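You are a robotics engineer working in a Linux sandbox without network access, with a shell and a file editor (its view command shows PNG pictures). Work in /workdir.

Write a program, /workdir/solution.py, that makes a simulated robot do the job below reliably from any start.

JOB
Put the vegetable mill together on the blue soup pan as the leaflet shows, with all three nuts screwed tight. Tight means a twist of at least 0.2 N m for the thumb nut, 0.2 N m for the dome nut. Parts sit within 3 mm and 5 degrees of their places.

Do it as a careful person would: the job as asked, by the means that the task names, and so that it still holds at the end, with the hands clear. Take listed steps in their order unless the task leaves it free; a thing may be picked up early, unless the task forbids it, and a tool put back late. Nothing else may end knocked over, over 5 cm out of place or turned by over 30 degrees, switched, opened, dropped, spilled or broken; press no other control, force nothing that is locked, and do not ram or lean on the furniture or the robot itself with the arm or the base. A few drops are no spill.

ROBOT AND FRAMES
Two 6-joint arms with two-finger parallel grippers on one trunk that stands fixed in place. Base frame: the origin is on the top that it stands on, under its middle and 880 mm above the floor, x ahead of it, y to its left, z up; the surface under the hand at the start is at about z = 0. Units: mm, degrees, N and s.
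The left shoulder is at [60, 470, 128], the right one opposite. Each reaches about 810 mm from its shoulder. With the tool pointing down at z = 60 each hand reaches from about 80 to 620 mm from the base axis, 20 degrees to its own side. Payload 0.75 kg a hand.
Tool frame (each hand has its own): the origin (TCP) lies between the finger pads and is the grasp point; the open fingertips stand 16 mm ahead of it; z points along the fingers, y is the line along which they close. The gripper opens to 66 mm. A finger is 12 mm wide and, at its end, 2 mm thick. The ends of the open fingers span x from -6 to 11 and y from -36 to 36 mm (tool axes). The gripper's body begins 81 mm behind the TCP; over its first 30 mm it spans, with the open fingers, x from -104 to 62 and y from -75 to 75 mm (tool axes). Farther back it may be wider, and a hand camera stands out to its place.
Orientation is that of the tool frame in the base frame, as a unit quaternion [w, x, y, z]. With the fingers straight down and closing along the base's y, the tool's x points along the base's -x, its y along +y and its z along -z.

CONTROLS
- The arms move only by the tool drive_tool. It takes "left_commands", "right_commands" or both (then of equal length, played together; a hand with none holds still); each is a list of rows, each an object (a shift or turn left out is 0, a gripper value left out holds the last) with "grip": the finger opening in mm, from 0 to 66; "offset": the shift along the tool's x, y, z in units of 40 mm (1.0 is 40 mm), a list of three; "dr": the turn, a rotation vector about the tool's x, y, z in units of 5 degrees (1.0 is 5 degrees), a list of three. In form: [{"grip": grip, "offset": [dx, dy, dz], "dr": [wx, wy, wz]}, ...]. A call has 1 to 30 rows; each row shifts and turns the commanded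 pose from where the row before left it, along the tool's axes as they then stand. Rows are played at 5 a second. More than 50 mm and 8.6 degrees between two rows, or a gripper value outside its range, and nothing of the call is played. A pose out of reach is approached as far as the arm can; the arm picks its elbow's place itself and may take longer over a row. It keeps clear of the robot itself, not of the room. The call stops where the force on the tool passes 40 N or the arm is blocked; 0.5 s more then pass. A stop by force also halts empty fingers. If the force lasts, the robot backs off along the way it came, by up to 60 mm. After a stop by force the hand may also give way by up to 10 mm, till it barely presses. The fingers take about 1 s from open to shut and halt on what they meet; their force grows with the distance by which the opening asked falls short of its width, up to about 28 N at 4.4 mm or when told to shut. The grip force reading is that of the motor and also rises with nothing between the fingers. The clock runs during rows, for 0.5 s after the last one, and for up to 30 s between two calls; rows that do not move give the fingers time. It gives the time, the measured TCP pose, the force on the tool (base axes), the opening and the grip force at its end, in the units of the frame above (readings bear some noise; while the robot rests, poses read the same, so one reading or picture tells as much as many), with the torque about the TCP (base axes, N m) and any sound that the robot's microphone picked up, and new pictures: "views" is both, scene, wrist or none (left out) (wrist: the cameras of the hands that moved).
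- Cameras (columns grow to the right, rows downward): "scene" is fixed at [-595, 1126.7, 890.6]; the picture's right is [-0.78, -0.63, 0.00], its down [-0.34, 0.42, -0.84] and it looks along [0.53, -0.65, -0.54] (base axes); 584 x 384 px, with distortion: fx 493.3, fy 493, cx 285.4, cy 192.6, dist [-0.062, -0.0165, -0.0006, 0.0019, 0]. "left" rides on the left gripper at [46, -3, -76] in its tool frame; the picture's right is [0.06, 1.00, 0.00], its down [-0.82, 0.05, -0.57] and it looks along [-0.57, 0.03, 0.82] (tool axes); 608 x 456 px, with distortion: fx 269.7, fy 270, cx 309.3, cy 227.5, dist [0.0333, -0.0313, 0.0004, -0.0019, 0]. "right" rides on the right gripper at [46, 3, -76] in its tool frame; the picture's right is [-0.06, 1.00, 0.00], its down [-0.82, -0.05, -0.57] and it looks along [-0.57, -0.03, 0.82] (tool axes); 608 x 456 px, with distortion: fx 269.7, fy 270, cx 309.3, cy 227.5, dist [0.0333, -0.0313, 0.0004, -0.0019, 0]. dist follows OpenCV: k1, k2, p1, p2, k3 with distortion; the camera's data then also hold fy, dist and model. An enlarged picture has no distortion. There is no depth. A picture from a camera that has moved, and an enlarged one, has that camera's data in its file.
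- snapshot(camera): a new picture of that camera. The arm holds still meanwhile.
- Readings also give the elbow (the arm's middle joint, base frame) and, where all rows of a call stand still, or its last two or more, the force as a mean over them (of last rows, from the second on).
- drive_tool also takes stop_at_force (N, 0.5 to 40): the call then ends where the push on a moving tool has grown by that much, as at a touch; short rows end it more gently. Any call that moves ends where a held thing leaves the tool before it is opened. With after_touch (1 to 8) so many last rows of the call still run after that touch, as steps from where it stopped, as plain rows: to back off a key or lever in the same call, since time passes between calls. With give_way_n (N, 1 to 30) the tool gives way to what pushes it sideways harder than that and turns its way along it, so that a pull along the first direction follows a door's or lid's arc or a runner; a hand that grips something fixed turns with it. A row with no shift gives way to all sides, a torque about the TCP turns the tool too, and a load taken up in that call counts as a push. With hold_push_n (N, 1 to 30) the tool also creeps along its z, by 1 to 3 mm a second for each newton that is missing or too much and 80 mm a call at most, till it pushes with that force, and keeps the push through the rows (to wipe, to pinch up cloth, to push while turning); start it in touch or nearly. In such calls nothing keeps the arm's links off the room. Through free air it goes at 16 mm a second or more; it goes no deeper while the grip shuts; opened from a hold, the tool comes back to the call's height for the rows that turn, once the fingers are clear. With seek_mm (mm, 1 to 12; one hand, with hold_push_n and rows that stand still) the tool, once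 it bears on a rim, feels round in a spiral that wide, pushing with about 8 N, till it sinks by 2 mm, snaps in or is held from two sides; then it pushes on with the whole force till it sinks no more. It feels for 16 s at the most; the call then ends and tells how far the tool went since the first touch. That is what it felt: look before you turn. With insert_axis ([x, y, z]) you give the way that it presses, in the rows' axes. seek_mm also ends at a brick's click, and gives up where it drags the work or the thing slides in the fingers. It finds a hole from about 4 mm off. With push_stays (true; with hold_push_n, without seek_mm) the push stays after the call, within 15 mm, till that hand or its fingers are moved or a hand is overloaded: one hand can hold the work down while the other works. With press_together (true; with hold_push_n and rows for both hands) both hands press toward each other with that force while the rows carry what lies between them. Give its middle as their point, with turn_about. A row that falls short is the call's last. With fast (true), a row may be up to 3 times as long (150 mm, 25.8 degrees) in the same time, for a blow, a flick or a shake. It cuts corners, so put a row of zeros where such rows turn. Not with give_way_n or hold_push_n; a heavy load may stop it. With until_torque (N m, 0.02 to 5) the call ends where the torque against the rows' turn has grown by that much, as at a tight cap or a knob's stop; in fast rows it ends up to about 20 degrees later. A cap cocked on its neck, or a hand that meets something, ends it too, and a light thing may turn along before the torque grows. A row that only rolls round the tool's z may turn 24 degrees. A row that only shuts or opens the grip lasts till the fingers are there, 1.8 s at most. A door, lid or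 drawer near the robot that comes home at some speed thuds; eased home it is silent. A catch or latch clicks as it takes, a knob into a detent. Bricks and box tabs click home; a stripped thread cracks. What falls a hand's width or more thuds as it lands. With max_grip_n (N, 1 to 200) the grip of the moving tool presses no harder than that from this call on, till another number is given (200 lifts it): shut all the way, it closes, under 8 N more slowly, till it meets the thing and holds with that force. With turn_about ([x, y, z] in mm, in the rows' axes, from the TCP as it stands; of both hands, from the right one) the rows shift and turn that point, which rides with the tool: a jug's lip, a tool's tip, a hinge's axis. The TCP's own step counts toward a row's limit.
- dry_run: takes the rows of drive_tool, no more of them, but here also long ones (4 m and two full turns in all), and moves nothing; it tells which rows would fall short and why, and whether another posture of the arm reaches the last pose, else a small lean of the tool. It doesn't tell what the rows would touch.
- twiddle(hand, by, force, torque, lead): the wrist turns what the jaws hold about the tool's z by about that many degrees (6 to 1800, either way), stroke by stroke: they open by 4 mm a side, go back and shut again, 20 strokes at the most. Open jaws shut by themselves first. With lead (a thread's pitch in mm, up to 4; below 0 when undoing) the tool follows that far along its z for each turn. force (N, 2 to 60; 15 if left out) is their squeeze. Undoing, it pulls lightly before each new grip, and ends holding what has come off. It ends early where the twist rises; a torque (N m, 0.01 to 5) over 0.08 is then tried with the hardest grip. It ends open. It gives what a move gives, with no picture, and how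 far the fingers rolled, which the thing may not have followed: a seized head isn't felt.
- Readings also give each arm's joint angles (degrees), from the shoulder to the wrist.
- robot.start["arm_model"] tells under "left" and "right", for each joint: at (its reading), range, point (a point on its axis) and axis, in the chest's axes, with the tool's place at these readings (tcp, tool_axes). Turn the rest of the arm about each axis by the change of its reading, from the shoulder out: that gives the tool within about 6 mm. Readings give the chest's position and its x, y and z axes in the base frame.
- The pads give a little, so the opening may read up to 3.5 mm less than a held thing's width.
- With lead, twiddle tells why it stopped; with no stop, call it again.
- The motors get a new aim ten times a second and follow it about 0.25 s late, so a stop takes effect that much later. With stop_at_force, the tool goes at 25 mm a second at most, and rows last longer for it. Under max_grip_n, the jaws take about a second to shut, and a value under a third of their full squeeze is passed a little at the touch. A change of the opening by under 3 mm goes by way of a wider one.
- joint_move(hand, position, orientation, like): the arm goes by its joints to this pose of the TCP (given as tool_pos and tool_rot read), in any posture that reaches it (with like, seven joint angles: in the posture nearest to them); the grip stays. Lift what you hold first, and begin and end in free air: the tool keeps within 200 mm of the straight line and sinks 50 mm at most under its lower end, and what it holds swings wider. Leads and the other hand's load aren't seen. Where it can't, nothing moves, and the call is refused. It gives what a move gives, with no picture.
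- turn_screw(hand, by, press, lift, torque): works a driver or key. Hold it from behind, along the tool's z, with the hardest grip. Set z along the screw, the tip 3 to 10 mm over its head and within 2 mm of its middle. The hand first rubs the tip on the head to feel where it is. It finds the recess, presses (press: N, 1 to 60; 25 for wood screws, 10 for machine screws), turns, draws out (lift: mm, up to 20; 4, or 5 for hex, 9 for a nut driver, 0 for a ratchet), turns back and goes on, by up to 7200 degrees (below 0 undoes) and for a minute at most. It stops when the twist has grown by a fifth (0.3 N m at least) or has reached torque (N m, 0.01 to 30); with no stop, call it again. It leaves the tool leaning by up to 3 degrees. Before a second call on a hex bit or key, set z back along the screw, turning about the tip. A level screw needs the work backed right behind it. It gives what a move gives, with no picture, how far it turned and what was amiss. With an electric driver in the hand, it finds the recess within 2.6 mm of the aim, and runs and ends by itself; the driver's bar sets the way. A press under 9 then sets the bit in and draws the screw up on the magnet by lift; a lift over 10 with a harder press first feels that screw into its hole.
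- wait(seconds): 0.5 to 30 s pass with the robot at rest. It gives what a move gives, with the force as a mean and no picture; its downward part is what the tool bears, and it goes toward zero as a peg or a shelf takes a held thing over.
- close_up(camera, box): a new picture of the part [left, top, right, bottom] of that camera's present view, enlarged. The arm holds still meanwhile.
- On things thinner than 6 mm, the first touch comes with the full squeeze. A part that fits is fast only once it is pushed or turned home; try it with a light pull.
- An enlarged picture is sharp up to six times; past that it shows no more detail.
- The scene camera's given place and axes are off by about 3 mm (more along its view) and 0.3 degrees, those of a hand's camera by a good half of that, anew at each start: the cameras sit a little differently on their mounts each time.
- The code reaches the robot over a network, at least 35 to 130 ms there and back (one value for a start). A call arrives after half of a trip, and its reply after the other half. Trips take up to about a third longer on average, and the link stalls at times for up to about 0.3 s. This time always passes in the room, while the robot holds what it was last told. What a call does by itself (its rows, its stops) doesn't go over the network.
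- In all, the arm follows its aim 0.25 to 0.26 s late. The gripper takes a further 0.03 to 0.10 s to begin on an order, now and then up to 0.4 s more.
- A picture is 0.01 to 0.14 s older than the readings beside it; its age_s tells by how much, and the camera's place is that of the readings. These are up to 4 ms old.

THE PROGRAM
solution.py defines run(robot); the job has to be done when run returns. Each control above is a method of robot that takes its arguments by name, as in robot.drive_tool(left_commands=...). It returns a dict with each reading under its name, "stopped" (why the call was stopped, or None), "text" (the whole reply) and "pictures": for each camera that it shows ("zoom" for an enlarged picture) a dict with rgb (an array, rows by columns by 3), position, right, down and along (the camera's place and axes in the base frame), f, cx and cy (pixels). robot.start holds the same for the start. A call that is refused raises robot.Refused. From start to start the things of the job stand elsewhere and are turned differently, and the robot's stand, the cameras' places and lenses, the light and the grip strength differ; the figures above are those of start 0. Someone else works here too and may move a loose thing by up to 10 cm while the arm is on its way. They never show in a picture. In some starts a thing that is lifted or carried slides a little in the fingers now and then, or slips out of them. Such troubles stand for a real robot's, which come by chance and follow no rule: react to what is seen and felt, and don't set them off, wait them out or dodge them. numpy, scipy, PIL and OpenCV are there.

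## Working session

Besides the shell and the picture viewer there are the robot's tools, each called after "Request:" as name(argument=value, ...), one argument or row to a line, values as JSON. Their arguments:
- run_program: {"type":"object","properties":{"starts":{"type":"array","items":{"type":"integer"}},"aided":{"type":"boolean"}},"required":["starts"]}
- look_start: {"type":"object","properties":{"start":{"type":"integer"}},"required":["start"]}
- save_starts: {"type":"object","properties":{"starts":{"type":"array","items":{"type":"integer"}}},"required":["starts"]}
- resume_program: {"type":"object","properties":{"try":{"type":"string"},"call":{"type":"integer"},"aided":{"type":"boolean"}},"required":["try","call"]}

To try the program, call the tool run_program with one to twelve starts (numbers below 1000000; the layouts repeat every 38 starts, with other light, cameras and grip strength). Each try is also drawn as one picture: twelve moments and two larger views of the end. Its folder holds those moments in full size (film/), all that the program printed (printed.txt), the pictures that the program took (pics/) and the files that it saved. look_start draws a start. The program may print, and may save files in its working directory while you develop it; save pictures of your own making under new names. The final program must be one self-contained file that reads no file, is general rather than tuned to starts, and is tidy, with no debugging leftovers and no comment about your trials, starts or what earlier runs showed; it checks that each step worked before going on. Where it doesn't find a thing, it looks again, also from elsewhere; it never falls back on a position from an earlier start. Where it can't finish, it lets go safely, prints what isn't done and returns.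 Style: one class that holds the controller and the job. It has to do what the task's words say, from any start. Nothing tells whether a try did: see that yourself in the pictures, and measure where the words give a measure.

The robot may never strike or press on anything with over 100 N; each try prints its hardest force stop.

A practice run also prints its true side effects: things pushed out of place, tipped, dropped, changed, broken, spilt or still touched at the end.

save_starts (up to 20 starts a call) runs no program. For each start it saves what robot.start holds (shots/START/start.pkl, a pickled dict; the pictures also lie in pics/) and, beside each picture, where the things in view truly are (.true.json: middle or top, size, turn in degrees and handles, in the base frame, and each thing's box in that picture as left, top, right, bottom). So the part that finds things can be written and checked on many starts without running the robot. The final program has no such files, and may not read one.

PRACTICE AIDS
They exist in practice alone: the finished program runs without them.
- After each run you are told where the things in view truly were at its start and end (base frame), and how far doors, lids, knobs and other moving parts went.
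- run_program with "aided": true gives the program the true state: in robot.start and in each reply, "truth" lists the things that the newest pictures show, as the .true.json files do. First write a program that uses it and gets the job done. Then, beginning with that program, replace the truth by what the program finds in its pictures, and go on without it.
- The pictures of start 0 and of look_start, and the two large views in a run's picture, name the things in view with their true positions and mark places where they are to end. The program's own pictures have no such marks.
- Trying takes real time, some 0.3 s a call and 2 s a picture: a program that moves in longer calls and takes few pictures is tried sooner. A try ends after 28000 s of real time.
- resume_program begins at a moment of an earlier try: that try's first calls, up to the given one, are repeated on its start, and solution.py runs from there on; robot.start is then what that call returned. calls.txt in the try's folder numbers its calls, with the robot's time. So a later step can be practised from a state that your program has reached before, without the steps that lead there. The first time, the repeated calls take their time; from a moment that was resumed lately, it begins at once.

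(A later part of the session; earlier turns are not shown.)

```bash
cd /workdir; wc -l src/*; cat src/g_job.py
```

```text
  157 src/a_geometry.py
  169 src/b_shapes.py
   98 src/c2_parts.py
  231 src/c_vision.py
  241 src/d_control.py
  231 src/e_looking.py
  255 src/f_planning.py
  322 src/g_job.py
 1704 total
    # ------------------------------------------------------------ handling

    def expect(self, hand, *names, closely=None):
        """Look, and give up the step if one of these things is not where it should be."""
        for name in self.look(hand, *names, closely=closely):
            if self.is_loose(name):
                self.forget(name)
            raise RuntimeError(f'the {name} is not where it was')

    def reach(self, hand, name, aim, opening):
        """Bring the open fingers to the pose that aim tells, looking at the thing on the way."""
        arm, planned = self.arms[hand], aim()
        self.withdraw(hand)
        self.grip(hand, opening)
        self.travel(hand, backed(planned, 50))
        for back in (22, 7, 0):
            self.expect(hand, name)
            change = gap(planned, aim())
            if norm(change[:3]) > 15 or deg(norm(change[3:])) > 20:
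                raise RuntimeError(f'the {name} has moved')
            if not back:
                self.fit(arm.view, hand)
            arm.way_out, arm.wide = 45 - back, opening
            self.glide(hand, backed(aim(), back))
        self.settle(hand, aim())

    def close_on(self, hand, name, width):
        self.grip(hand, 0)
        if not self.has(hand, width):
            raise RuntimeError(f'the fingers missed the {name}')

    def has(self, hand, width):
        return max(width / 3, width - 4) < self.arms[hand].opening < width + 4

    def pick(self, hand, name, grasp):
        part, lever = PARTS[name], norm(grasp[:3, 3])
        self.reach(hand, name, lambda: self.pose(name) @ grasp, part.opening)
        self.close_on(hand, name, part.width)
        self.put(name, hand, self.pose(name), spread(1 + lever / 40, 1 + lever / 40, 2, 2))
        self.withdraw(hand)
        self.expect(hand, name)

    def sink(self, hand, goal):
        """Lower the tool to a pose and a little beyond, until something bears it; then ease off."""
        tool, short = self.tool(hand), 0
        while (drop := min(2.5, tool[2, 3] - short - goal[2, 3] + 2)) > .5 and short < 3.2:
            miss = goal[:2, 3] - tool[:2, 3]
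            miss *= norm(miss) > .6
            self.glide(hand, frame(tool[:3, 3] + (*(.5 * miss), -drop), goal[:3, :3]))
            before, tool = tool, self.tool(hand)
            short = .85 * short + drop - (before[2, 3] - tool[2, 3])
            goal = frame((*(-.25 * miss), 0)) @ goal
        if short > 1:
            self.nudge(hand, (0, 0, short))

    def place(self, name, base, seat):
        """Lower a held part onto its seat, given in the frame of its base or of the counter, and let go of it there."""
        hand, (entry, rest) = self.holder(name), (PARTS[name].entry, PARTS[name].rest) if base else (6, 0)
        arm, names = self.arms[hand], [name, 'bowl' if base == 'disc' else base] if base else [name]
        aside = frame((*self.rng.normal(size=2) * min(1, .3 * self.setbacks), 0))

        def above(height):
            return aside @ lifted(self.pose(base) @ seat, height) @ self.pose_in(name, hand)

        broad = name in ('bowl', 'disc', 'paddle')
        heights = (70, 28, 8, 2) if broad and base else (28, 8, 2)
        self.travel(hand, above(entry + heights[0]))
        for height in heights[1:]:
            self.loosen(name, spread(.3, .3, .5, .5))
            self.expect(hand, *names, closely=self.pose(name)[:3, 3] if base and not broad and height == 2 else None)
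            self.settle(hand, above(entry + height), .6 if height == 2 and base else 1 + height / 10)
        self.sink(hand, above(rest))
        arm.way_out = max(20, above(entry + 20)[2, 3] - self.tool(hand)[2, 3])
        self.touched(name, base)
        self.expect(hand, name)
        miss, firm = gap(seat, self.pose_in(base, name)), PARTS[name].firm if base else LOOKS[name].rest
        if base and miss[2] > rest + min(5, (entry - rest) / 2):
            raise RuntimeError(f'the {name} does not go home')
        self.grip(hand, arm.wide)
        seat = seat @ upright(*miss[:2], miss[2] if rest else 0, deg(miss[5]))
        self.put(name, base, self.pose(base) @ seat, spread(1.5, *firm, 2))
        self.touched(base)
        arm.way_out = 45
        self.withdraw(hand)
        self.expect(hand, name)

    def touched(self, *names):
        """Things that were touched may have shifted a little, and so may all that bears them."""
        doubts = {'pan': (.15, 0, 0, .1), 'bowl': (.7, 0, 0, .5), 'disc': (.3, 0, 0, 0), 'paddle': (.3, .1, .7, 4)}
        for name in {each for name in names for each in self.bearers(name)} - set(SHOULDER):
            self.loosen(name, spread(*doubts.get(name, (.5, .7, 1, 1))))

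    def off_seat(self, name):
        """The nearest seat of a part, and the step from there to where it is."""
        part = PARTS[name]
        misses = [(seat, gap(seat, self.pose_in(part.on, name))) for seat in part.seats]
        return min(misses, key=lambda entry: norm(entry[1][:2]) + abs(deg(entry[1][5])))

    def seated(self, name):
        part, miss = PARTS[name], self.off_seat(name)[1]
        offs = norm(miss[:2]), deg(norm(miss[3:5])), abs(deg(miss[5]))
        return -3 < miss[2] < part.rest + 2.5 and all(off < most for off, most in zip(offs, part.play))

    def slide(self, name, goal, by, grasps, width, opening):
        """Shift a thing, gripped by this part of it, to a pose on what bears it, without lifting it."""
        base = self.things[name].on
        _, hand, grasp, _ = self.best_way(by, [(0, self.pose(base) @ goal @ self.pose_in(name, by))], grasps, opening, 10)
        if hand is None:
            raise RuntimeError(f'no hand can shift the {name}')
        self.reach(hand, by, lambda: self.pose(by) @ grasp, opening)
        self.close_on(hand, by, width)
        for _ in range(4):
            self.loosen(name, spread(1.5, .3, .3, 1.5))
            self.expect(hand, name)
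            before, move = self.tool(hand), level(self.pose(base) @ goal) @ inv(level(self.pose(name)))
            miss = gap(goal, self.pose_in(base, name))
            if norm(miss[:2]) < .7 and abs(deg(miss[5])) < .7 or base is None and norm(miss[:2]) < 3:
                break
            self.glide(hand, move @ before, 4)
            self.moved(name, level(self.tool(hand) @ inv(before) @ self.pose(name)) @ inv(level(self.pose(name))))
        self.touched(name)
        self.withdraw(hand)
        self.expect(hand, name)

    # ------------------------------------------------------------ nuts and crank

    def round_nut(self, hand, name):
        """The pose of the tool at the start of a stroke."""
        return plumb(hand, carry(self.pose(name), (0, 0, 21.5)), -STROKE)

    def screw(self, hand, name):
        """Run a nut down, stroke by stroke, until it takes a good deal more twist than it has to."""
        arm, idle, watched = self.arms[hand], [.06], ('bowl', 'crank')[:1 + (name == 'dome')]
        others = self.pose(watched[-1])
        self.reach(hand, name, lambda: self.round_nut(hand, name), 38)
        for _ in range(14):
            self.keep_post(OTHER[hand])
            self.close_on(hand, name, PARTS[name].width)
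            start, tight = deg(arm.joints[5]), False
            if self.roll(hand, STROKE - self.wrist_angle(hand), 11.5, until_torque=.12):
                tight = self.tighten(hand, np.median(idle) + .3)
            else:
                idle.append(arm.twist)
            self.grip(hand, 38)
            self.turned(name, deg(arm.joints[5]) - start, 10, lead=not tight)
            self.touched(*watched)
            if not tight:
                self.roll(hand, -STROKE - self.wrist_angle(hand))
            self.expect(hand, name, *watched)
            if not self.seated(name):
                self.done.remove(name)
                raise RuntimeError(f'the {name} has left its thread')
            if tight and self.off_seat(name)[1][2] < 2.5:
                return self.withdraw(hand)
            if tight or norm(self.off_seat('bowl')[1][:2]) > 5 or abs(deg(gap(others, self.pose(watched[-1]))[5])) > 25:
                break
            self.settle(hand, self.round_nut(hand, name), 1)
        raise RuntimeError(f'the {name} does not go down')

    def tighten(self, hand, twist):
        """Turn on in small steps until the twist stands this high."""
        arm, reached = self.arms[hand], 0
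        while reached < 2 and self.wrist_angle(hand) < STROKE + 4:
            self.roll(hand, 2 if reached else 4, rest=2)
            reached = reached + 1 if arm.twist > twist else 0
        return reached == 2

    def spin(self, yaw, within):
        """Turn the crank to this yaw by its dome nut: clockwise, so that the nut only gets tighter."""
        for _ in range(12):
            angle = (yaw_of(self.pose('crank')) - yaw + within) % 360 - within
            if angle < within:
                return
            hand, angle = self.turner(self.pose('dome')[:3, 3])[1], min(angle, 2 * STROKE)
            self.reach(hand, 'dome', lambda: self.round_nut(hand, 'dome'), 38)
            self.close_on(hand, 'dome', PARTS['dome'].width)
            self.roll(hand, angle, 8, until_torque=.25)
            self.turned('paddle', angle, 5)
            self.touched('dome')
            self.withdraw(hand)
            self.expect(hand, 'crank')
        raise RuntimeError('the crank does not turn')

    def hold_crank(self):
        """Set the second hand's fingers on either side of the knob, so that the paddle cannot turn with the nut."""
        def options(yaws):
            return self.knob_hold(self.pose('paddle')[:3, 3], yaws, self.obstacles('crank'))

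        least, _, yaw, _ = options(range(0, 360, 10))
        if options([yaw_of(self.pose('crank'))])[0] > least + 3:
            self.spin(yaw, 6)
        cost, hand, _, grasp = options([yaw_of(self.pose('crank'))])
        if cost == np.inf:
            raise RuntimeError('no hand reaches the knob')

        def aim():
            return upright(*self.pose('paddle')[:3, 3], yaw_of(self.pose('crank'))) @ grasp

        self.reach(hand, 'crank', aim, 56)
        self.arms[hand].post = aim()
        self.keep_post(hand)
        self.grip(hand, 27)

    # ------------------------------------------------------------ the steps of the job

    def get_bearings(self):
        for hand, arm in self.arms.items():
            self.follow(hand, through([arm.joints, raised(hand, arm.joints, 325)], 40))
        self.find(*LOOKS)
        self.need('board', 'pan', 'bowl')

    def bring_pan_near(self):
        """Draw the empty pan a little way if the hands could not do all the work where it stands."""
        self.need('pan')
        pan = self.pose('pan')
        self.pan_home = pan[:3, 3] if self.pan_home is None else self.pan_home
        goals = [pan] + [frame(self.pan_home + rz(rad(way))[:, 0] * distance, pan[:3, :3])
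                         for distance in (15, 30, 43) for way in range(0, 360, 20)]
        _, goal = cheapest([(min(self.ease_of(goal @ seat) for seat in PARTS['bowl'].seats)
                             + (goal is not pan) * 4 + norm(goal[:3, 3] - pan[:3, 3]) / 20, goal)
                            for goal, room in zip(goals, self.room_at('pan', goals)) if room > 7 or goal is pan])
        if goal is not pan:
            way = np.arctan2(*gap(pan, goal)[1::-1])
            sides = {angle: 3 * abs(np.sin(rad(angle) - way)) - np.cos(rad(angle) - way) + 1
                     for angle in range(0, 360, 10) if abs(wrapped(angle, 180)) >= 30}
            self.slide('pan', goal, 'pan', on_wall(85, 80, 0, sides), 4.5, 34)

    def install(self, name):
        """Bring a part to its seat; where one hand cannot, by way of a free place on the counter."""
        part = PARTS[name]
        for _ in range(8):
            self.need(name, part.on)
            if self.seated(name) and not self.holder(name):
                if self.things[name].on is None:
                    self.put(name, part.on, self.pose(name), spread(1, 1, 1, 1))
                self.done += [name] * (name not in self.done)
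                return
            hand, grasp, base, seat = self.next_move(name)
            if not self.holder(name):
                self.pick(hand, name, grasp)
            self.place(name, base, seat)
        raise RuntimeError(f'the {name} does not stay on its seat')

    def fasten(self, name):
        self.install(name)
        if norm(self.off_seat('bowl')[1][:2]) > 4:
            self.centre_bowl()
        if name == 'dome':
            self.hold_crank()
        self.screw(self.turner(self.pose(name)[:3, 3])[1], name)
        self.free_hands()

    def align_crank(self):
        self.spin(yaw_of(self.pose('bowl')), 3)

    def fit_crank(self):
        """The paddle turns freely, so see first how its square stands."""
        if 'crank' not in self.done and not self.holder('crank'):
            self.loosen('paddle', spread(.3, .1, .7, 20))
            self.inspect('paddle', dots(range(20, 56, 5), 0, 26), dots(0, range(-55, -19, 5), 18))
        self.install('crank')

    def centre_bowl(self):
        """See from the sides how the bowl sits on the pan, and shift it by its bar until it sits true."""
        for _ in range(5):
            self.inspect('pan', circle(86, 6, 40), circle(88, 45, 40), dots((-115, 115), range(-15, 16, 10), 69), views=3)
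            seat, miss = self.off_seat('bowl')
            if norm(miss[:2]) < 1.4 and abs(deg(miss[5])) < 2:
                return
            self.slide('bowl', seat, 'bar', BESIDE_HUB, PARTS['bar'].width, PARTS['bar'].opening)
        raise RuntimeError('the bowl does not sit true on the pan')

    def free_hands(self):
        """Draw both hands out of the work; a part that has left the fingers has to be found anew."""
        for hand, arm in sorted(self.arms.items(), key=lambda entry: entry[1].post is not None):
            load = self.load(hand)
            if load and not self.has(hand, PARTS[load].width):
                self.forget(load)
            self.withdraw(hand)

    def attempt(self, action, *arguments):
        for self.setbacks in range(8):
            try:
                self.free_hands()
                return action(*arguments)
            except RuntimeError as trouble:
                print(f'Setback: {trouble}.')
        raise RuntimeError('too many setbacks')

    def steps(self):
        return [('look round', self.get_bearings), ('bring the pan within reach', self.bring_pan_near),
                *[(f'put the {name} in place', self.install, name) for name in ('bowl', 'disc', 'paddle', 'spring', 'bar')],
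                *[(f'screw thumb {name} tight', self.fasten, name) for name in NUTS],
                ('put the crank in place', self.fit_crank), ('screw the dome nut tight', self.fasten, 'dome'),
                ('turn the crank along the bar', self.align_crank), ('centre the bowl', self.centre_bowl)]

    def leave(self):
        """Put down whatever is still held, and take both hands away."""
        for hand in SHOULDER:
            if name := self.load(hand):
                seat = self.best_way(name, self.free_places(name, [hand]), (), PARTS[name].opening, 10)[3]
                if seat is not None:
                    self.place(name, None, seat)
        for hand in sorted(SHOULDER, key=lambda hand: self.arms[hand].parked):
            self.park(hand)

    def work(self):
        steps = self.steps()
        try:
            while steps:
                self.attempt(*steps[0][1:])
                steps.pop(0)
        except RuntimeError:
            print('Not done: ' + '; '.join(step[0] for step in steps) + '.')
        try:
            self.attempt(self.leave)
        except RuntimeError:
            print('Not done: take the hands away.')


def run(robot):
    Mill(robot).work()
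```

```bash
cd /workdir; cat src/a_geometry.py src/c2_parts.py src/d_control.py
```

```text
"""Put the vegetable mill together on the soup pan.

The hand cameras find the parts by colour and fit their outlines. One Kalman filter holds the poses of all
parts together with the errors of both arms, so every picture improves both. Each part is picked, looked at in
the fingers, lowered by feel and checked on its seat; what one hand cannot bring all the way is handed over
by way of the counter. Lengths are in mm; poses are 4 x 4 matrices.
"""
import copy
from itertools import product, takewhile
from types import SimpleNamespace

import cv2
import numpy as np
from numpy import degrees as deg, radians as rad
from numpy.linalg import inv, norm
from scipy.spatial import ConvexHull, KDTree
from scipy.spatial.transform import Rotation


# ---------------------------------------------------------------- poses

def ry(angle):
    c, s = np.cos(angle), np.sin(angle)
    return np.array([[c, 0, s], [0, 1, 0], [-s, 0, c]])


def rz(angle):
    c, s = np.cos(angle), np.sin(angle)
    return np.array([[c, -s, 0], [s, c, 0], [0, 0, 1]])


def frame(position=(0, 0, 0), rotation=np.eye(3)):
    pose = np.eye(4)
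    pose[:3, :3], pose[:3, 3] = rotation, position
    return pose


def upright(x=0, y=0, z=0, yaw=0):
    return frame((x, y, z), rz(rad(yaw)))


def step(change):
    """The pose of a shift and a rotation vector."""
    return frame(change[:3], cv2.Rodrigues(np.array(change[3:], float))[0])


def gap(a, b):
    """The step that leads from pose a to pose b, in a's axes."""
    return np.r_[(b[:3, 3] - a[:3, 3]) @ a[:3, :3], Rotation.from_matrix(a[:3, :3].T @ b[:3, :3]).as_rotvec()]


def carry(pose, points):
    return np.asarray(points, float) @ pose[:3, :3].T + pose[:3, 3]


def lifted(pose, height):
    return upright(z=height) @ pose


def backed(tool, distance):
    return tool @ upright(z=-distance)


def yaw_of(pose):
    return deg(np.arctan2(pose[1, 0], pose[0, 0]))


def level(pose):
    """The pose as seen from above: on the counter and without its tilt."""
    return upright(*pose[:2, 3], 0, yaw_of(pose))


def wrapped(angle, period=360):
    return (angle + period / 2) % period - period / 2


def spread(across, height, tilt, yaw):
    """Standard deviations of a pose, from mm and degrees."""
    return np.r_[across, across, height, rad([tilt, tilt, yaw])]


# ---------------------------------------------------------------- arms

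SHOULDER = {'left': np.array([60, 470, 128.]), 'right': np.array([60, -470, 128.])}
OTHER = {'left': 'right', 'right': 'left'}
UPPER_ARM, FOREARM, HAND_LENGTH, ELBOW_CRANK = 305.94, 300., 200., np.arctan2(60, 300)
JOINT_MIN, JOINT_MAX = rad([-170, -100, 20, -170, 5, -172]), rad([170, 68, 174, 170, 123, 172])
JOINT_STIFFNESS = np.array([75, 76, 145, 32, 38, 14.])
JOINT_STICTION = rad([.15, 1., .52, .16, .28, .15])
LEVERS = np.array([550, 550, 400, 250, 250, 120])
DOWN = frame(rotation=np.diag([-1., 1, -1]))


def elbow_at(hand, joints):
    return SHOULDER[hand] + rz(joints[0]) @ ry(joints[1] + ELBOW_CRANK)[:, 2] * UPPER_ARM


def forward(hand, joints):
    forearm = rz(joints[0]) @ ry(joints[1] + joints[2])
    tool = forearm @ rz(joints[3]) @ ry(joints[4]) @ rz(joints[5])
    return frame(elbow_at(hand, joints) + forearm[:, 2] * FOREARM + tool[:, 2] * HAND_LENGTH, tool)


def jacobian(hand, joints):
    tool, elbow, base = forward(hand, joints), elbow_at(hand, joints), rz(joints[0])
    forearm = base @ ry(joints[1] + joints[2])
    axes = np.array([base[:, 2], base[:, 1], base[:, 1], forearm[:, 2], forearm @ rz(joints[3])[:, 1], tool[:3, 2]])
    pivots = np.array([SHOULDER[hand]] * 2 + [elbow] + [elbow + forearm[:, 2] * FOREARM] * 3)
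    return np.c_[np.cross(axes, tool[:3, 3] - pivots), axes].T


def to_wrist(hand, tool):
    return tool[:3, 3] - tool[:3, 2] * HAND_LENGTH - SHOULDER[hand]


def inverse(hand, tool):
    wrist = to_wrist(hand, tool)
    swing, length = np.arctan2(wrist[1], wrist[0]), norm(wrist)
    bend = np.arccos(np.clip((length ** 2 - UPPER_ARM ** 2 - FOREARM ** 2) / (2 * UPPER_ARM * FOREARM), -1, 1))
    lean = np.arccos(wrist[2] / length) - np.arctan2(FOREARM * np.sin(bend), UPPER_ARM + FOREARM * np.cos(bend))
    rest = (rz(swing) @ ry(lean + bend)).T @ tool[:3, :3]
    return np.array([swing, lean - ELBOW_CRANK, bend + ELBOW_CRANK, np.arctan2(rest[1, 2], rest[0, 2]),
                     np.arccos(np.clip(rest[2, 2], -1, 1)), np.arctan2(rest[2, 1], -rest[2, 0])])


def strain(hand, tool):
    """What a tool pose costs the arm: 0 at ease, more near its limits, infinite beyond them."""
    length = norm(to_wrist(hand, tool))
    if not 150 < length < 602.5:
        return np.inf
    joints = inverse(hand, tool)
    spare = deg(np.minimum(joints - JOINT_MIN, JOINT_MAX - joints))[[0, 1, 3, 4, 5]].min()
    return np.inf if spare < 7 else (max(0, length - 560) / 22) ** 2 + (max(0, 20 - spare) / 10) ** 2


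def raised(hand, joints, height):
    """The posture with the tool lifted to that height, drawn in where the arm is too short for it."""
    tool = forward(hand, joints)
    wrist = to_wrist(hand, tool)
    high = wrist + [0, 0, max(0, height - tool[2, 3])]
    high[:2] *= min(1, np.sqrt(max(max(585, norm(wrist)) ** 2 - high[2] ** 2, 1e4)) / norm(high[:2]))
    return np.clip(inverse(hand, frame(high - wrist) @ tool), JOINT_MIN, JOINT_MAX)


def through(postures, pace):
    """Postures along a chain of them, so close that no part of the hand moves much more than pace."""
    path = []
    for a, b in zip(postures, postures[1:]):
        count = int(np.ceil((np.abs(b - a) * LEVERS).max() / pace - .01))
        path += list(np.linspace(a, b, count + 1)[1:])
    return path or [postures[-1]]


def read_pose(reply, hand):
    return frame(reply[hand + '_tool_pos'], Rotation.from_quat(np.roll(reply[hand + '_tool_rot'], -1)).as_matrix())


# ---------------------------------------------------------------- the leaflet's steps, grasps and surroundings

def pinches(height, x=0, yaws=range(0, 360, 15), cost=0):
    """Grasps with the fingertips at this point of a part, from above or leaning, each with its cost."""
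    return [(cost + abs(lean) / 20, frame((x, 0, height + abs(lean) / 9), rz(rad(yaw)) @ ry(rad(lean))) @ backed(DOWN, 9))
            for yaw in yaws for lean in (0, 15, -15, 30, -30)]


def on_wall(radius, z, slope, costs):
    """Grasps of a round wall of that slope; costs tells where around it."""
    return [(cost, upright(yaw=angle) @ frame((radius, 0, z), ry(rad(slope)) @ rz(side * np.pi / 2)) @ DOWN)
            for angle, cost in costs.items() for side in BOTH]


def plumb(hand, point, roll):
    """The tool pointing down at a point, with its last joint at that angle."""
    return upright(*point, deg(np.arctan2(*(point - SHOULDER[hand])[1::-1])) - roll) @ DOWN


def part(on, height, grasps, width, opening, entry, period=15, rest=0, places=(0,), play=(3, 5, 5), firm=(1.5, 2)):
    """A step of the leaflet. The part's seats lie on another part, at that height and every period degrees round.
    It begins to engage at entry above them and slides down to rest; play (mm, tilt, yaw) is how far off it may sit,
    and firm (mm, tilt) how well the seat fixes its height and tilt."""
    return SimpleNamespace(on=on, seats=[upright(x, 0, height, yaw) for x in places for yaw in range(0, 360, period)],
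                           grasps=grasps, width=width, opening=opening, entry=entry, rest=rest, firm=firm,
                           play=(*play[:2], max(play[2], 8 * (period == 15))))


BOWL_SIDES = {-65: 0, -115: 0, -45: 2, -135: 2, 90: 4, 70: 5, 110: 5, 45: 7, 135: 7}
PARTS = {
    'bowl': part('pan', 73, on_wall(86.4, 52.8, 30.4, BOWL_SIDES), 2.5, 30, 14, period=180, play=(4, 3, 4), firm=(.15, .1)),
    'disc': part('bowl', 3, pinches(12), 21, 40, 10, play=(3, 3, 0), firm=(.2, .2)),
    'paddle': part('disc', 5, pinches(61), 10, 36, 14, firm=(.3, 2)),
    'spring': part('paddle', 25, pinches(28), 18, 40, 75, play=(4, 8, 0)),
    'bar': part('bowl', 74, pinches(8.5, yaws=(0, 180)), 25, 46, 34, period=180, firm=(.4, .3)),
    **{name: part('bowl', 82, pinches(12.5), 25, 44, 12, rest=7, places=(STUD, -STUD), play=(3, 12, 0)) for name in NUTS},
    'crank': part('paddle', 77.5, pinches(10, 17, (0, 180)) + pinches(33, KNOB, cost=8), 20.5, 42, 23, period=360, play=(3, 11, 15)),
    'dome': part('paddle', 88.5, pinches(12.5), 25, 44, 12, rest=7, play=(3, 12, 0)),
}
BESIDE_HUB = pinches(8.5, 50, (0, 180)) + pinches(8.5, -50, (0, 180))
# The tool reaching in from the side, with a finger on either side of the crank's knob; from the paddle's foot.
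STRADDLES = [((skew / 15) ** 2 + (12 - dip) / 8,
              frame((KNOB, 0, 110), rz(rad(180 + skew)) @ ry(rad(dip - 90))) @ backed(DOWN, 3) @ upright(yaw=180))
             for skew in (0, 12, -12, 24, -24) for dip in (12, 4)]
STROKE = 160

# Things to keep clear of: the robot's own mast and arm bases and, from the board's middle, the room that is left
# to the appliances behind it and at the counter's end.
ROBOT = np.vstack([circle(48, z) for z in (10, 35, 60)] + [circle(30, z, 10) for z in (85, 110)]
                  + [circle(20, z, 8, x=-.33 * (z - 85)) for z in range(130, 560, 25)]
                  + [circle(100, z, 24) + (*shoulder[:2], 0) for shoulder in SHOULDER.values() for z in (10, 60)])
APPLIANCES = np.vstack([dots(185, range(-500, 800, 25), z) for z in (20, 50, 80, 110)]
                       + [dots((215, 255), range(-20, 190, 20), z) for z in (140, 170, 200, 225)]
                       + [dots(range(-20, 140, 25), 835, z) for z in range(60, 340, 30)])
ALL_WAYS = np.array([way / norm(way) for way in np.array(list(np.ndindex(3, 3, 3))) - 1. if way.any()])


def within_reach(hand, tool):
    wrist = to_wrist(hand, tool)
    return frame(wrist * (min(1, 603 / norm(wrist)) - 1)) @ tool


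def clearance(hand, tool, blocks, cloud, keen=1):
    """The room between an arm and a cloud of points. Room at the fingers counts keen times."""
    near = carry(inv(tool), cloud[norm(cloud - tool[:3, 3], axis=1) < 330])
    rooms = [(near @ block[:, :3].T - block[:, 3]).max(1).min(initial=99) * (keen if i < 2 else 1)
             for i, block in enumerate(blocks)]
    elbow, high = elbow_at(hand, inverse(hand, tool)), cloud[cloud[:, 2] > 100]
    for end, radius in ((backed(tool, HAND_LENGTH)[:3, 3], 36), (SHOULDER[hand], 45)):
        along = np.clip((high - elbow) @ (end - elbow) / norm(end - elbow) ** 2, 0, 1)
        rooms.append(norm(high - elbow - np.outer(along, end - elbow), axis=1).min() - radius)
    return min(rooms)


def way_round(start, finish, free, draw):
    """A chain of postures from start to finish, found by growing trees of free ways from both toward drawn ones."""
    def grow(tree, target):
        way = min(tree, key=lambda way: norm((way[-1] - target) * LEVERS))
        tree.append(way + list(takewhile(free, through([way[-1], target], 20)))[-1:])
        return tree[-1]

    trees = [[start]], [[finish]]
    for turn in range(400):
        one = grow(trees[turn % 2], draw())
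        other = grow(trees[1 - turn % 2], one[-1])
        if np.allclose(one[-1], other[-1]):
            rest, chain = through((one + other[::-1])[::1 - 2 * (turn % 2)], 40), [start]
            while rest:
                far = next((i for i in range(len(rest) - 1, 0, -1) if all(map(free, through([chain[-1], rest[i]], 20)))), 0)
                chain, rest = chain + [rest[far]], rest[far + 1:]
            return chain
    return None


def cheapest(options):
    return min(options, key=lambda option: option[0])


# ---------------------------------------------------------------- the robot

# An arm's unknown errors: joint zeros, the place and tilt of its base, sag under its weight, play that changes
# as it moves, and the place and tilt of its camera.
PLAY = rad([.08, .1, .1, .15, .15, .15])
ARM_ERRORS = np.r_[[.04] * 6, [6] * 3, [.004] * 3, [.008] * 4, PLAY, [1.7] * 3, [.003] * 3]
USUAL_SAG = rad([0, .15, .5, .2])
FITS, FITS_WELL = .45, .6


class Mill:
    """The controller and the job. Whatever goes wrong in a step raises RuntimeError, and the step is tried anew."""

    def __init__(self, robot):
        self.robot, self.rng = robot, np.random.default_rng(0)
        self.things, self.last_seen, self.done, self.setbacks, self.pan_home = {}, {}, [], 0, None
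        sizes = {**{hand: len(ARM_ERRORS) for hand in SHOULDER}, **{name: 6 for name in SHAPES}}
        self.slots = dict(zip(sizes, np.split(np.arange(sum(sizes.values())), np.cumsum(list(sizes.values())))))
        self.state = np.zeros(sum(sizes.values()))
        self.covariance = np.zeros((len(self.state),) * 2)
        self.arms = {}
        for hand in SHOULDER:
            tool, slots, picture = read_pose(robot.start, hand), self.slots[hand], robot.start['pictures'][hand]
            self.arms[hand] = SimpleNamespace(
                command=tool, joints=inverse(hand, tool), lag=np.zeros(6), in_step=True, parked=False, post=None,
                way_out=0, wide=66, views=0, view=view_of(picture, hand, 66), mount=inv(tool) @ camera_pose(picture))
            self.state[slots[12:16]], self.covariance[slots, slots] = USUAL_SAG, ARM_ERRORS ** 2
        self.take_readings(robot.start)

    # ------------------------------------------------------------ driving the soft joints

    def call(self, control, **arguments):
        try:
            reply = getattr(self.robot, control)(**arguments)
        except self.robot.Refused as refusal:
            raise RuntimeError(f'{control} was refused') from refusal
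        if 'left_tool_pos' in reply:
            self.take_readings(reply)
        return reply

    def take_readings(self, reply):
        for hand, arm in self.arms.items():
            tool = read_pose(reply, hand)
            self.note_joints(hand, inverse(hand, tool))
            force, torque = np.array(reply[hand + '_contact_force']), np.array(reply[hand + '_torque'])
            wrench = np.r_[force / 1000, torque - np.cross(tool[:3, 2] * HAND_LENGTH, force / 1000)]
            arm.felt_lag = np.clip(-jacobian(hand, arm.joints).T @ wrench / JOINT_STIFFNESS, -JOINT_STICTION, JOINT_STICTION)
            arm.opening, arm.twist = reply[hand + '_opening'], -torque @ tool[:3, 2]

    def drive(self, hand, rows, **options):
        """Play rows. Tells whether the stop that was asked for came; any other stop is a trouble."""
        arm = self.arms[hand]
        for first in range(0, len(rows), 30):
            reply = self.call('drive_tool', **{hand + '_commands': rows[first:first + 30]}, **options)
            if reply['stopped'] or 'out of reach' in reply['text']:
                arm.command, arm.lag, arm.in_step = forward(hand, arm.joints), arm.felt_lag, False
                if 'torque grew' in str(reply['stopped']):
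                    return True
                raise RuntimeError(reply['stopped'] or f'the {hand} hand fell short')
        return False

    def command(self, hand, path, **options):
        """Lead the commanded pose through these postures, keeping book of how far each joint trails it."""
        arm, rows = self.arms[hand], []
        last, lag, before = inverse(hand, arm.command), arm.lag, arm.joints
        sag = last - before - lag
        for joints in np.clip(path, JOINT_MIN, JOINT_MAX):
            whole = gap(arm.command, forward(hand, joints))
            count = int(np.ceil(max(1e-6, norm(whole[:3]) / 44, deg(norm(whole[3:])) / 7.5)))
            for posture in np.linspace(last, joints, count + 1)[1:]:
                change, arm.command = gap(arm.command, forward(hand, posture)), forward(hand, posture)
                rows.append({'offset': (change[:3] / 40).tolist(), 'dr': (deg(change[3:]) / 5).tolist()})
            lag, last = np.clip(lag + joints - last, -JOINT_STICTION, JOINT_STICTION), joints
        self.drive(hand, rows, **options)
        stuck = np.clip(last - sag - arm.joints, -JOINT_STICTION, JOINT_STICTION)
        arm.lag = np.where(np.abs(arm.joints - before) > rad(.3), lag, stuck)

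    def follow(self, hand, path, **options):
        """Make the joints themselves pass these postures: the command runs ahead of them by sag and stiction."""
        arm, commands = self.arms[hand], []
        lag, aim = arm.lag, arm.joints
        sag = inverse(hand, arm.command) - aim - lag
        for joints in path:
            way = np.sign(joints - aim) * (np.abs(joints - aim) > rad(.04))
            lag = np.where(way, way * np.maximum(lag * way, .85 * JOINT_STICTION), lag)
            aim = np.where(way, joints, aim)
            commands.append(aim + sag + lag)
        arm.parked = False
        self.command(hand, commands, **options)

    def glide(self, hand, tool, pace=12, **options):
        """Go straight to a true pose of the tool."""
        start = forward(hand, self.arms[hand].joints)
        change = gap(start, within_reach(hand, self.reading_for(hand, tool)))
        count = int(max(1, np.ceil(norm(change[:3]) / pace), np.ceil(deg(norm(change[3:])) / 4)))
        path = [inverse(hand, start @ step(change * share)) for share in np.linspace(0, 1, count + 1)[1:]]
        if np.abs(np.diff([self.arms[hand].joints, *path], axis=0)).max() > 1:
            raise RuntimeError(f'the {hand} wrist would flip')
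        self.follow(hand, path, **options)

    def settle(self, hand, tool, within=.7):
        for _ in range(4):
            now = self.tool(hand)
            miss = now[:3, 3] - tool[:3, 3]
            if norm(miss[:2]) < within and abs(miss[2]) < 1.5 * within and deg(norm(gap(now, tool)[3:])) < .8 * within:
                break
            self.glide(hand, tool)

    def keep_post(self, hand):
        """Bring a waiting hand back if it has crept away, and take the pull off its joints."""
        arm = self.arms[hand]
        if arm.post is not None:
            if norm(gap(self.tool(hand), arm.post)[:3]) > 3:
                self.glide(hand, arm.post)
            self.command(hand, [inverse(hand, arm.command) - arm.lag])

    def nudge(self, hand, shift):
        """Shift the command alone: in touch, this presses or eases."""
        joints = inverse(hand, self.arms[hand].command)
        self.command(hand, [joints + np.linalg.solve(jacobian(hand, joints), np.r_[shift, 0, 0, 0])])

    def roll(self, hand, angle, pace=22, rest=0, **options):
        """Turn the last joint alone by that many degrees; clockwise, seen from the wrist, above 0."""
        arm, count = self.arms[hand], max(1, int(np.ceil(abs(angle) / pace)))
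        arm.command = arm.command @ upright(yaw=angle)
        return self.drive(hand, [{'dr': [0, 0, float(angle / count / 5)]}] * count + [{}] * rest, **options)

    def wrist_angle(self, hand):
        return deg(inverse(hand, self.arms[hand].command)[5])

    def grip(self, hand, opening):
        self.drive(hand, [{'grip': opening}, {}])

    def bring_in_step(self, hand):
        """After a stop the commanded pose is known only roughly; a move by the joints sets it anew."""
        arm = self.arms[hand]
        if not arm.in_step:
            turn = np.roll(Rotation.from_matrix(arm.command[:3, :3]).as_quat(), 1)
            self.call('joint_move', hand=hand, position=arm.command[:3, 3].tolist(), orientation=turn.tolist())
            arm.lag, arm.in_step = arm.felt_lag, True

    # ------------------------------------------------------------ where everything is

    def note_joints(self, hand, joints):
        """A moving arm forgets its play, and a resting one creeps on toward its command."""
        arm, slots = self.arms[hand], self.slots[hand][16:22]
        way = np.abs(joints - arm.joints).sum()
        kept = np.exp(-way / .6 - min(.08, 8 * way))
        self.state[slots] *= kept
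        self.covariance[slots] *= kept
        self.covariance[:, slots] *= kept
        self.covariance[slots, slots] += (1 - kept ** 2) * PLAY ** 2
        arm.lag = np.clip(arm.lag + arm.joints - joints, -JOINT_STICTION, JOINT_STICTION)
        arm.joints, arm.levers = joints, jacobian(hand, joints)[2, 1:5]

    def tool(self, hand, joints=None, state=None):
        """The true pose of the tool at a reading of the joints."""
        arm, errors = self.arms[hand], (self.state if state is None else state)[self.slots[hand]]
        levers = arm.levers if joints is None else jacobian(hand, joints)[2, 1:5]
        joints = (arm.joints if joints is None else joints) + errors[:6] + errors[16:22]
        joints[1:5] -= errors[12:16] * levers / [500, 300, 200, 200]
        return frame(SHOULDER[hand]) @ step(errors[6:12]) @ frame(-SHOULDER[hand]) @ forward(hand, joints)

    def reading_for(self, hand, tool):
        reading = tool
        for _ in range(5):
            reading = reading @ inv(self.tool(hand, inverse(hand, reading))) @ tool
        return reading

    def eye(self, hand, state=None):
        state = self.state if state is None else state
        return self.tool(hand, state=state) @ self.arms[hand].mount @ step(state[self.slots[hand][22:]])

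    def pose(self, name, state=None):
        state = self.state if state is None else state
        if name is None:
            return np.eye(4)
        if name in SHOULDER:
            return self.tool(name, state=state)
        thing = self.things[name]
        return self.pose(thing.on, state) @ thing.pose @ step(state[self.slots[name]])

    def pose_in(self, base, name):
        return inv(self.pose(base)) @ self.pose(name)

    def bearers(self, name):
        """The thing, what it rides on, and so on."""
        return [] if name is None else [name] if name in SHOULDER else [name] + self.bearers(self.things[name].on)

    def holder(self, name):
        return self.things[name].on if name in self.things and self.things[name].on in SHOULDER else None

    def put(self, name, on, pose, doubt):
        """Enter a thing anew, at this pose in the base frame, as riding on a part, on a hand or on nothing."""
        slots = self.slots[name]
        self.things[name] = SimpleNamespace(on=on, pose=inv(self.pose(on)) @ pose)
        self.state[slots] = self.covariance[slots] = self.covariance[:, slots] = 0
        self.loosen(name, doubt)

    def loosen(self, name, doubt):
        self.covariance[self.slots[name], self.slots[name]] += doubt ** 2

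    def moved(self, name, change):
        """Note that a thing was moved by this change, given in the base frame."""
        thing = self.things[name]
        base = self.pose(thing.on)
        self.things[name] = SimpleNamespace(on=thing.on, pose=inv(base) @ change @ base @ thing.pose)

    def turned(self, name, angle, doubt, lead=0):
        """Note that a part was turned clockwise by about that angle."""
        pose = self.pose(name)
        self.moved(name, pose @ upright(z=-lead * angle / 360, yaw=-angle) @ inv(pose))
        self.loosen(name, spread(.3, .5, .5, doubt))

    def forget(self, name):
        self.last_seen[name] = self.pose(name)[:3, 3]
        del self.things[name]

    def beliefs(self):
        return self.state.copy(), self.covariance.copy(), dict(self.things)

    def believe(self, beliefs):
        self.state, self.covariance, self.things = map(copy.copy, beliefs)

    def sighting(self, hand, name):
        """The thing's pose in the camera's axes, and how that changes with the filter's state."""
        def seen(state):
            return inv(self.eye(hand, state)) @ self.pose(name, state)
        pose, slopes = seen(self.state), np.zeros((6, len(self.state)))
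        for slot in np.unique(np.concatenate([self.slots[each] for each in self.bearers(name) + [hand]])):
            change = inv(pose) @ seen(self.state + 1e-5 * (np.arange(len(self.state)) == slot))
            slopes[:, slot] = 1e5 * np.r_[change[:3, 3], change[2, 1], change[0, 2], change[1, 0]]
        return pose, slopes

    def learn(self, slopes, information, vector):
        shared = self.covariance @ slopes.T
        gain = shared @ inv(np.eye(6) + information @ slopes @ shared)
        self.state = self.state + gain @ vector
        covariance = self.covariance - gain @ information @ shared.T
        self.covariance = (covariance + covariance.T) / 2
```

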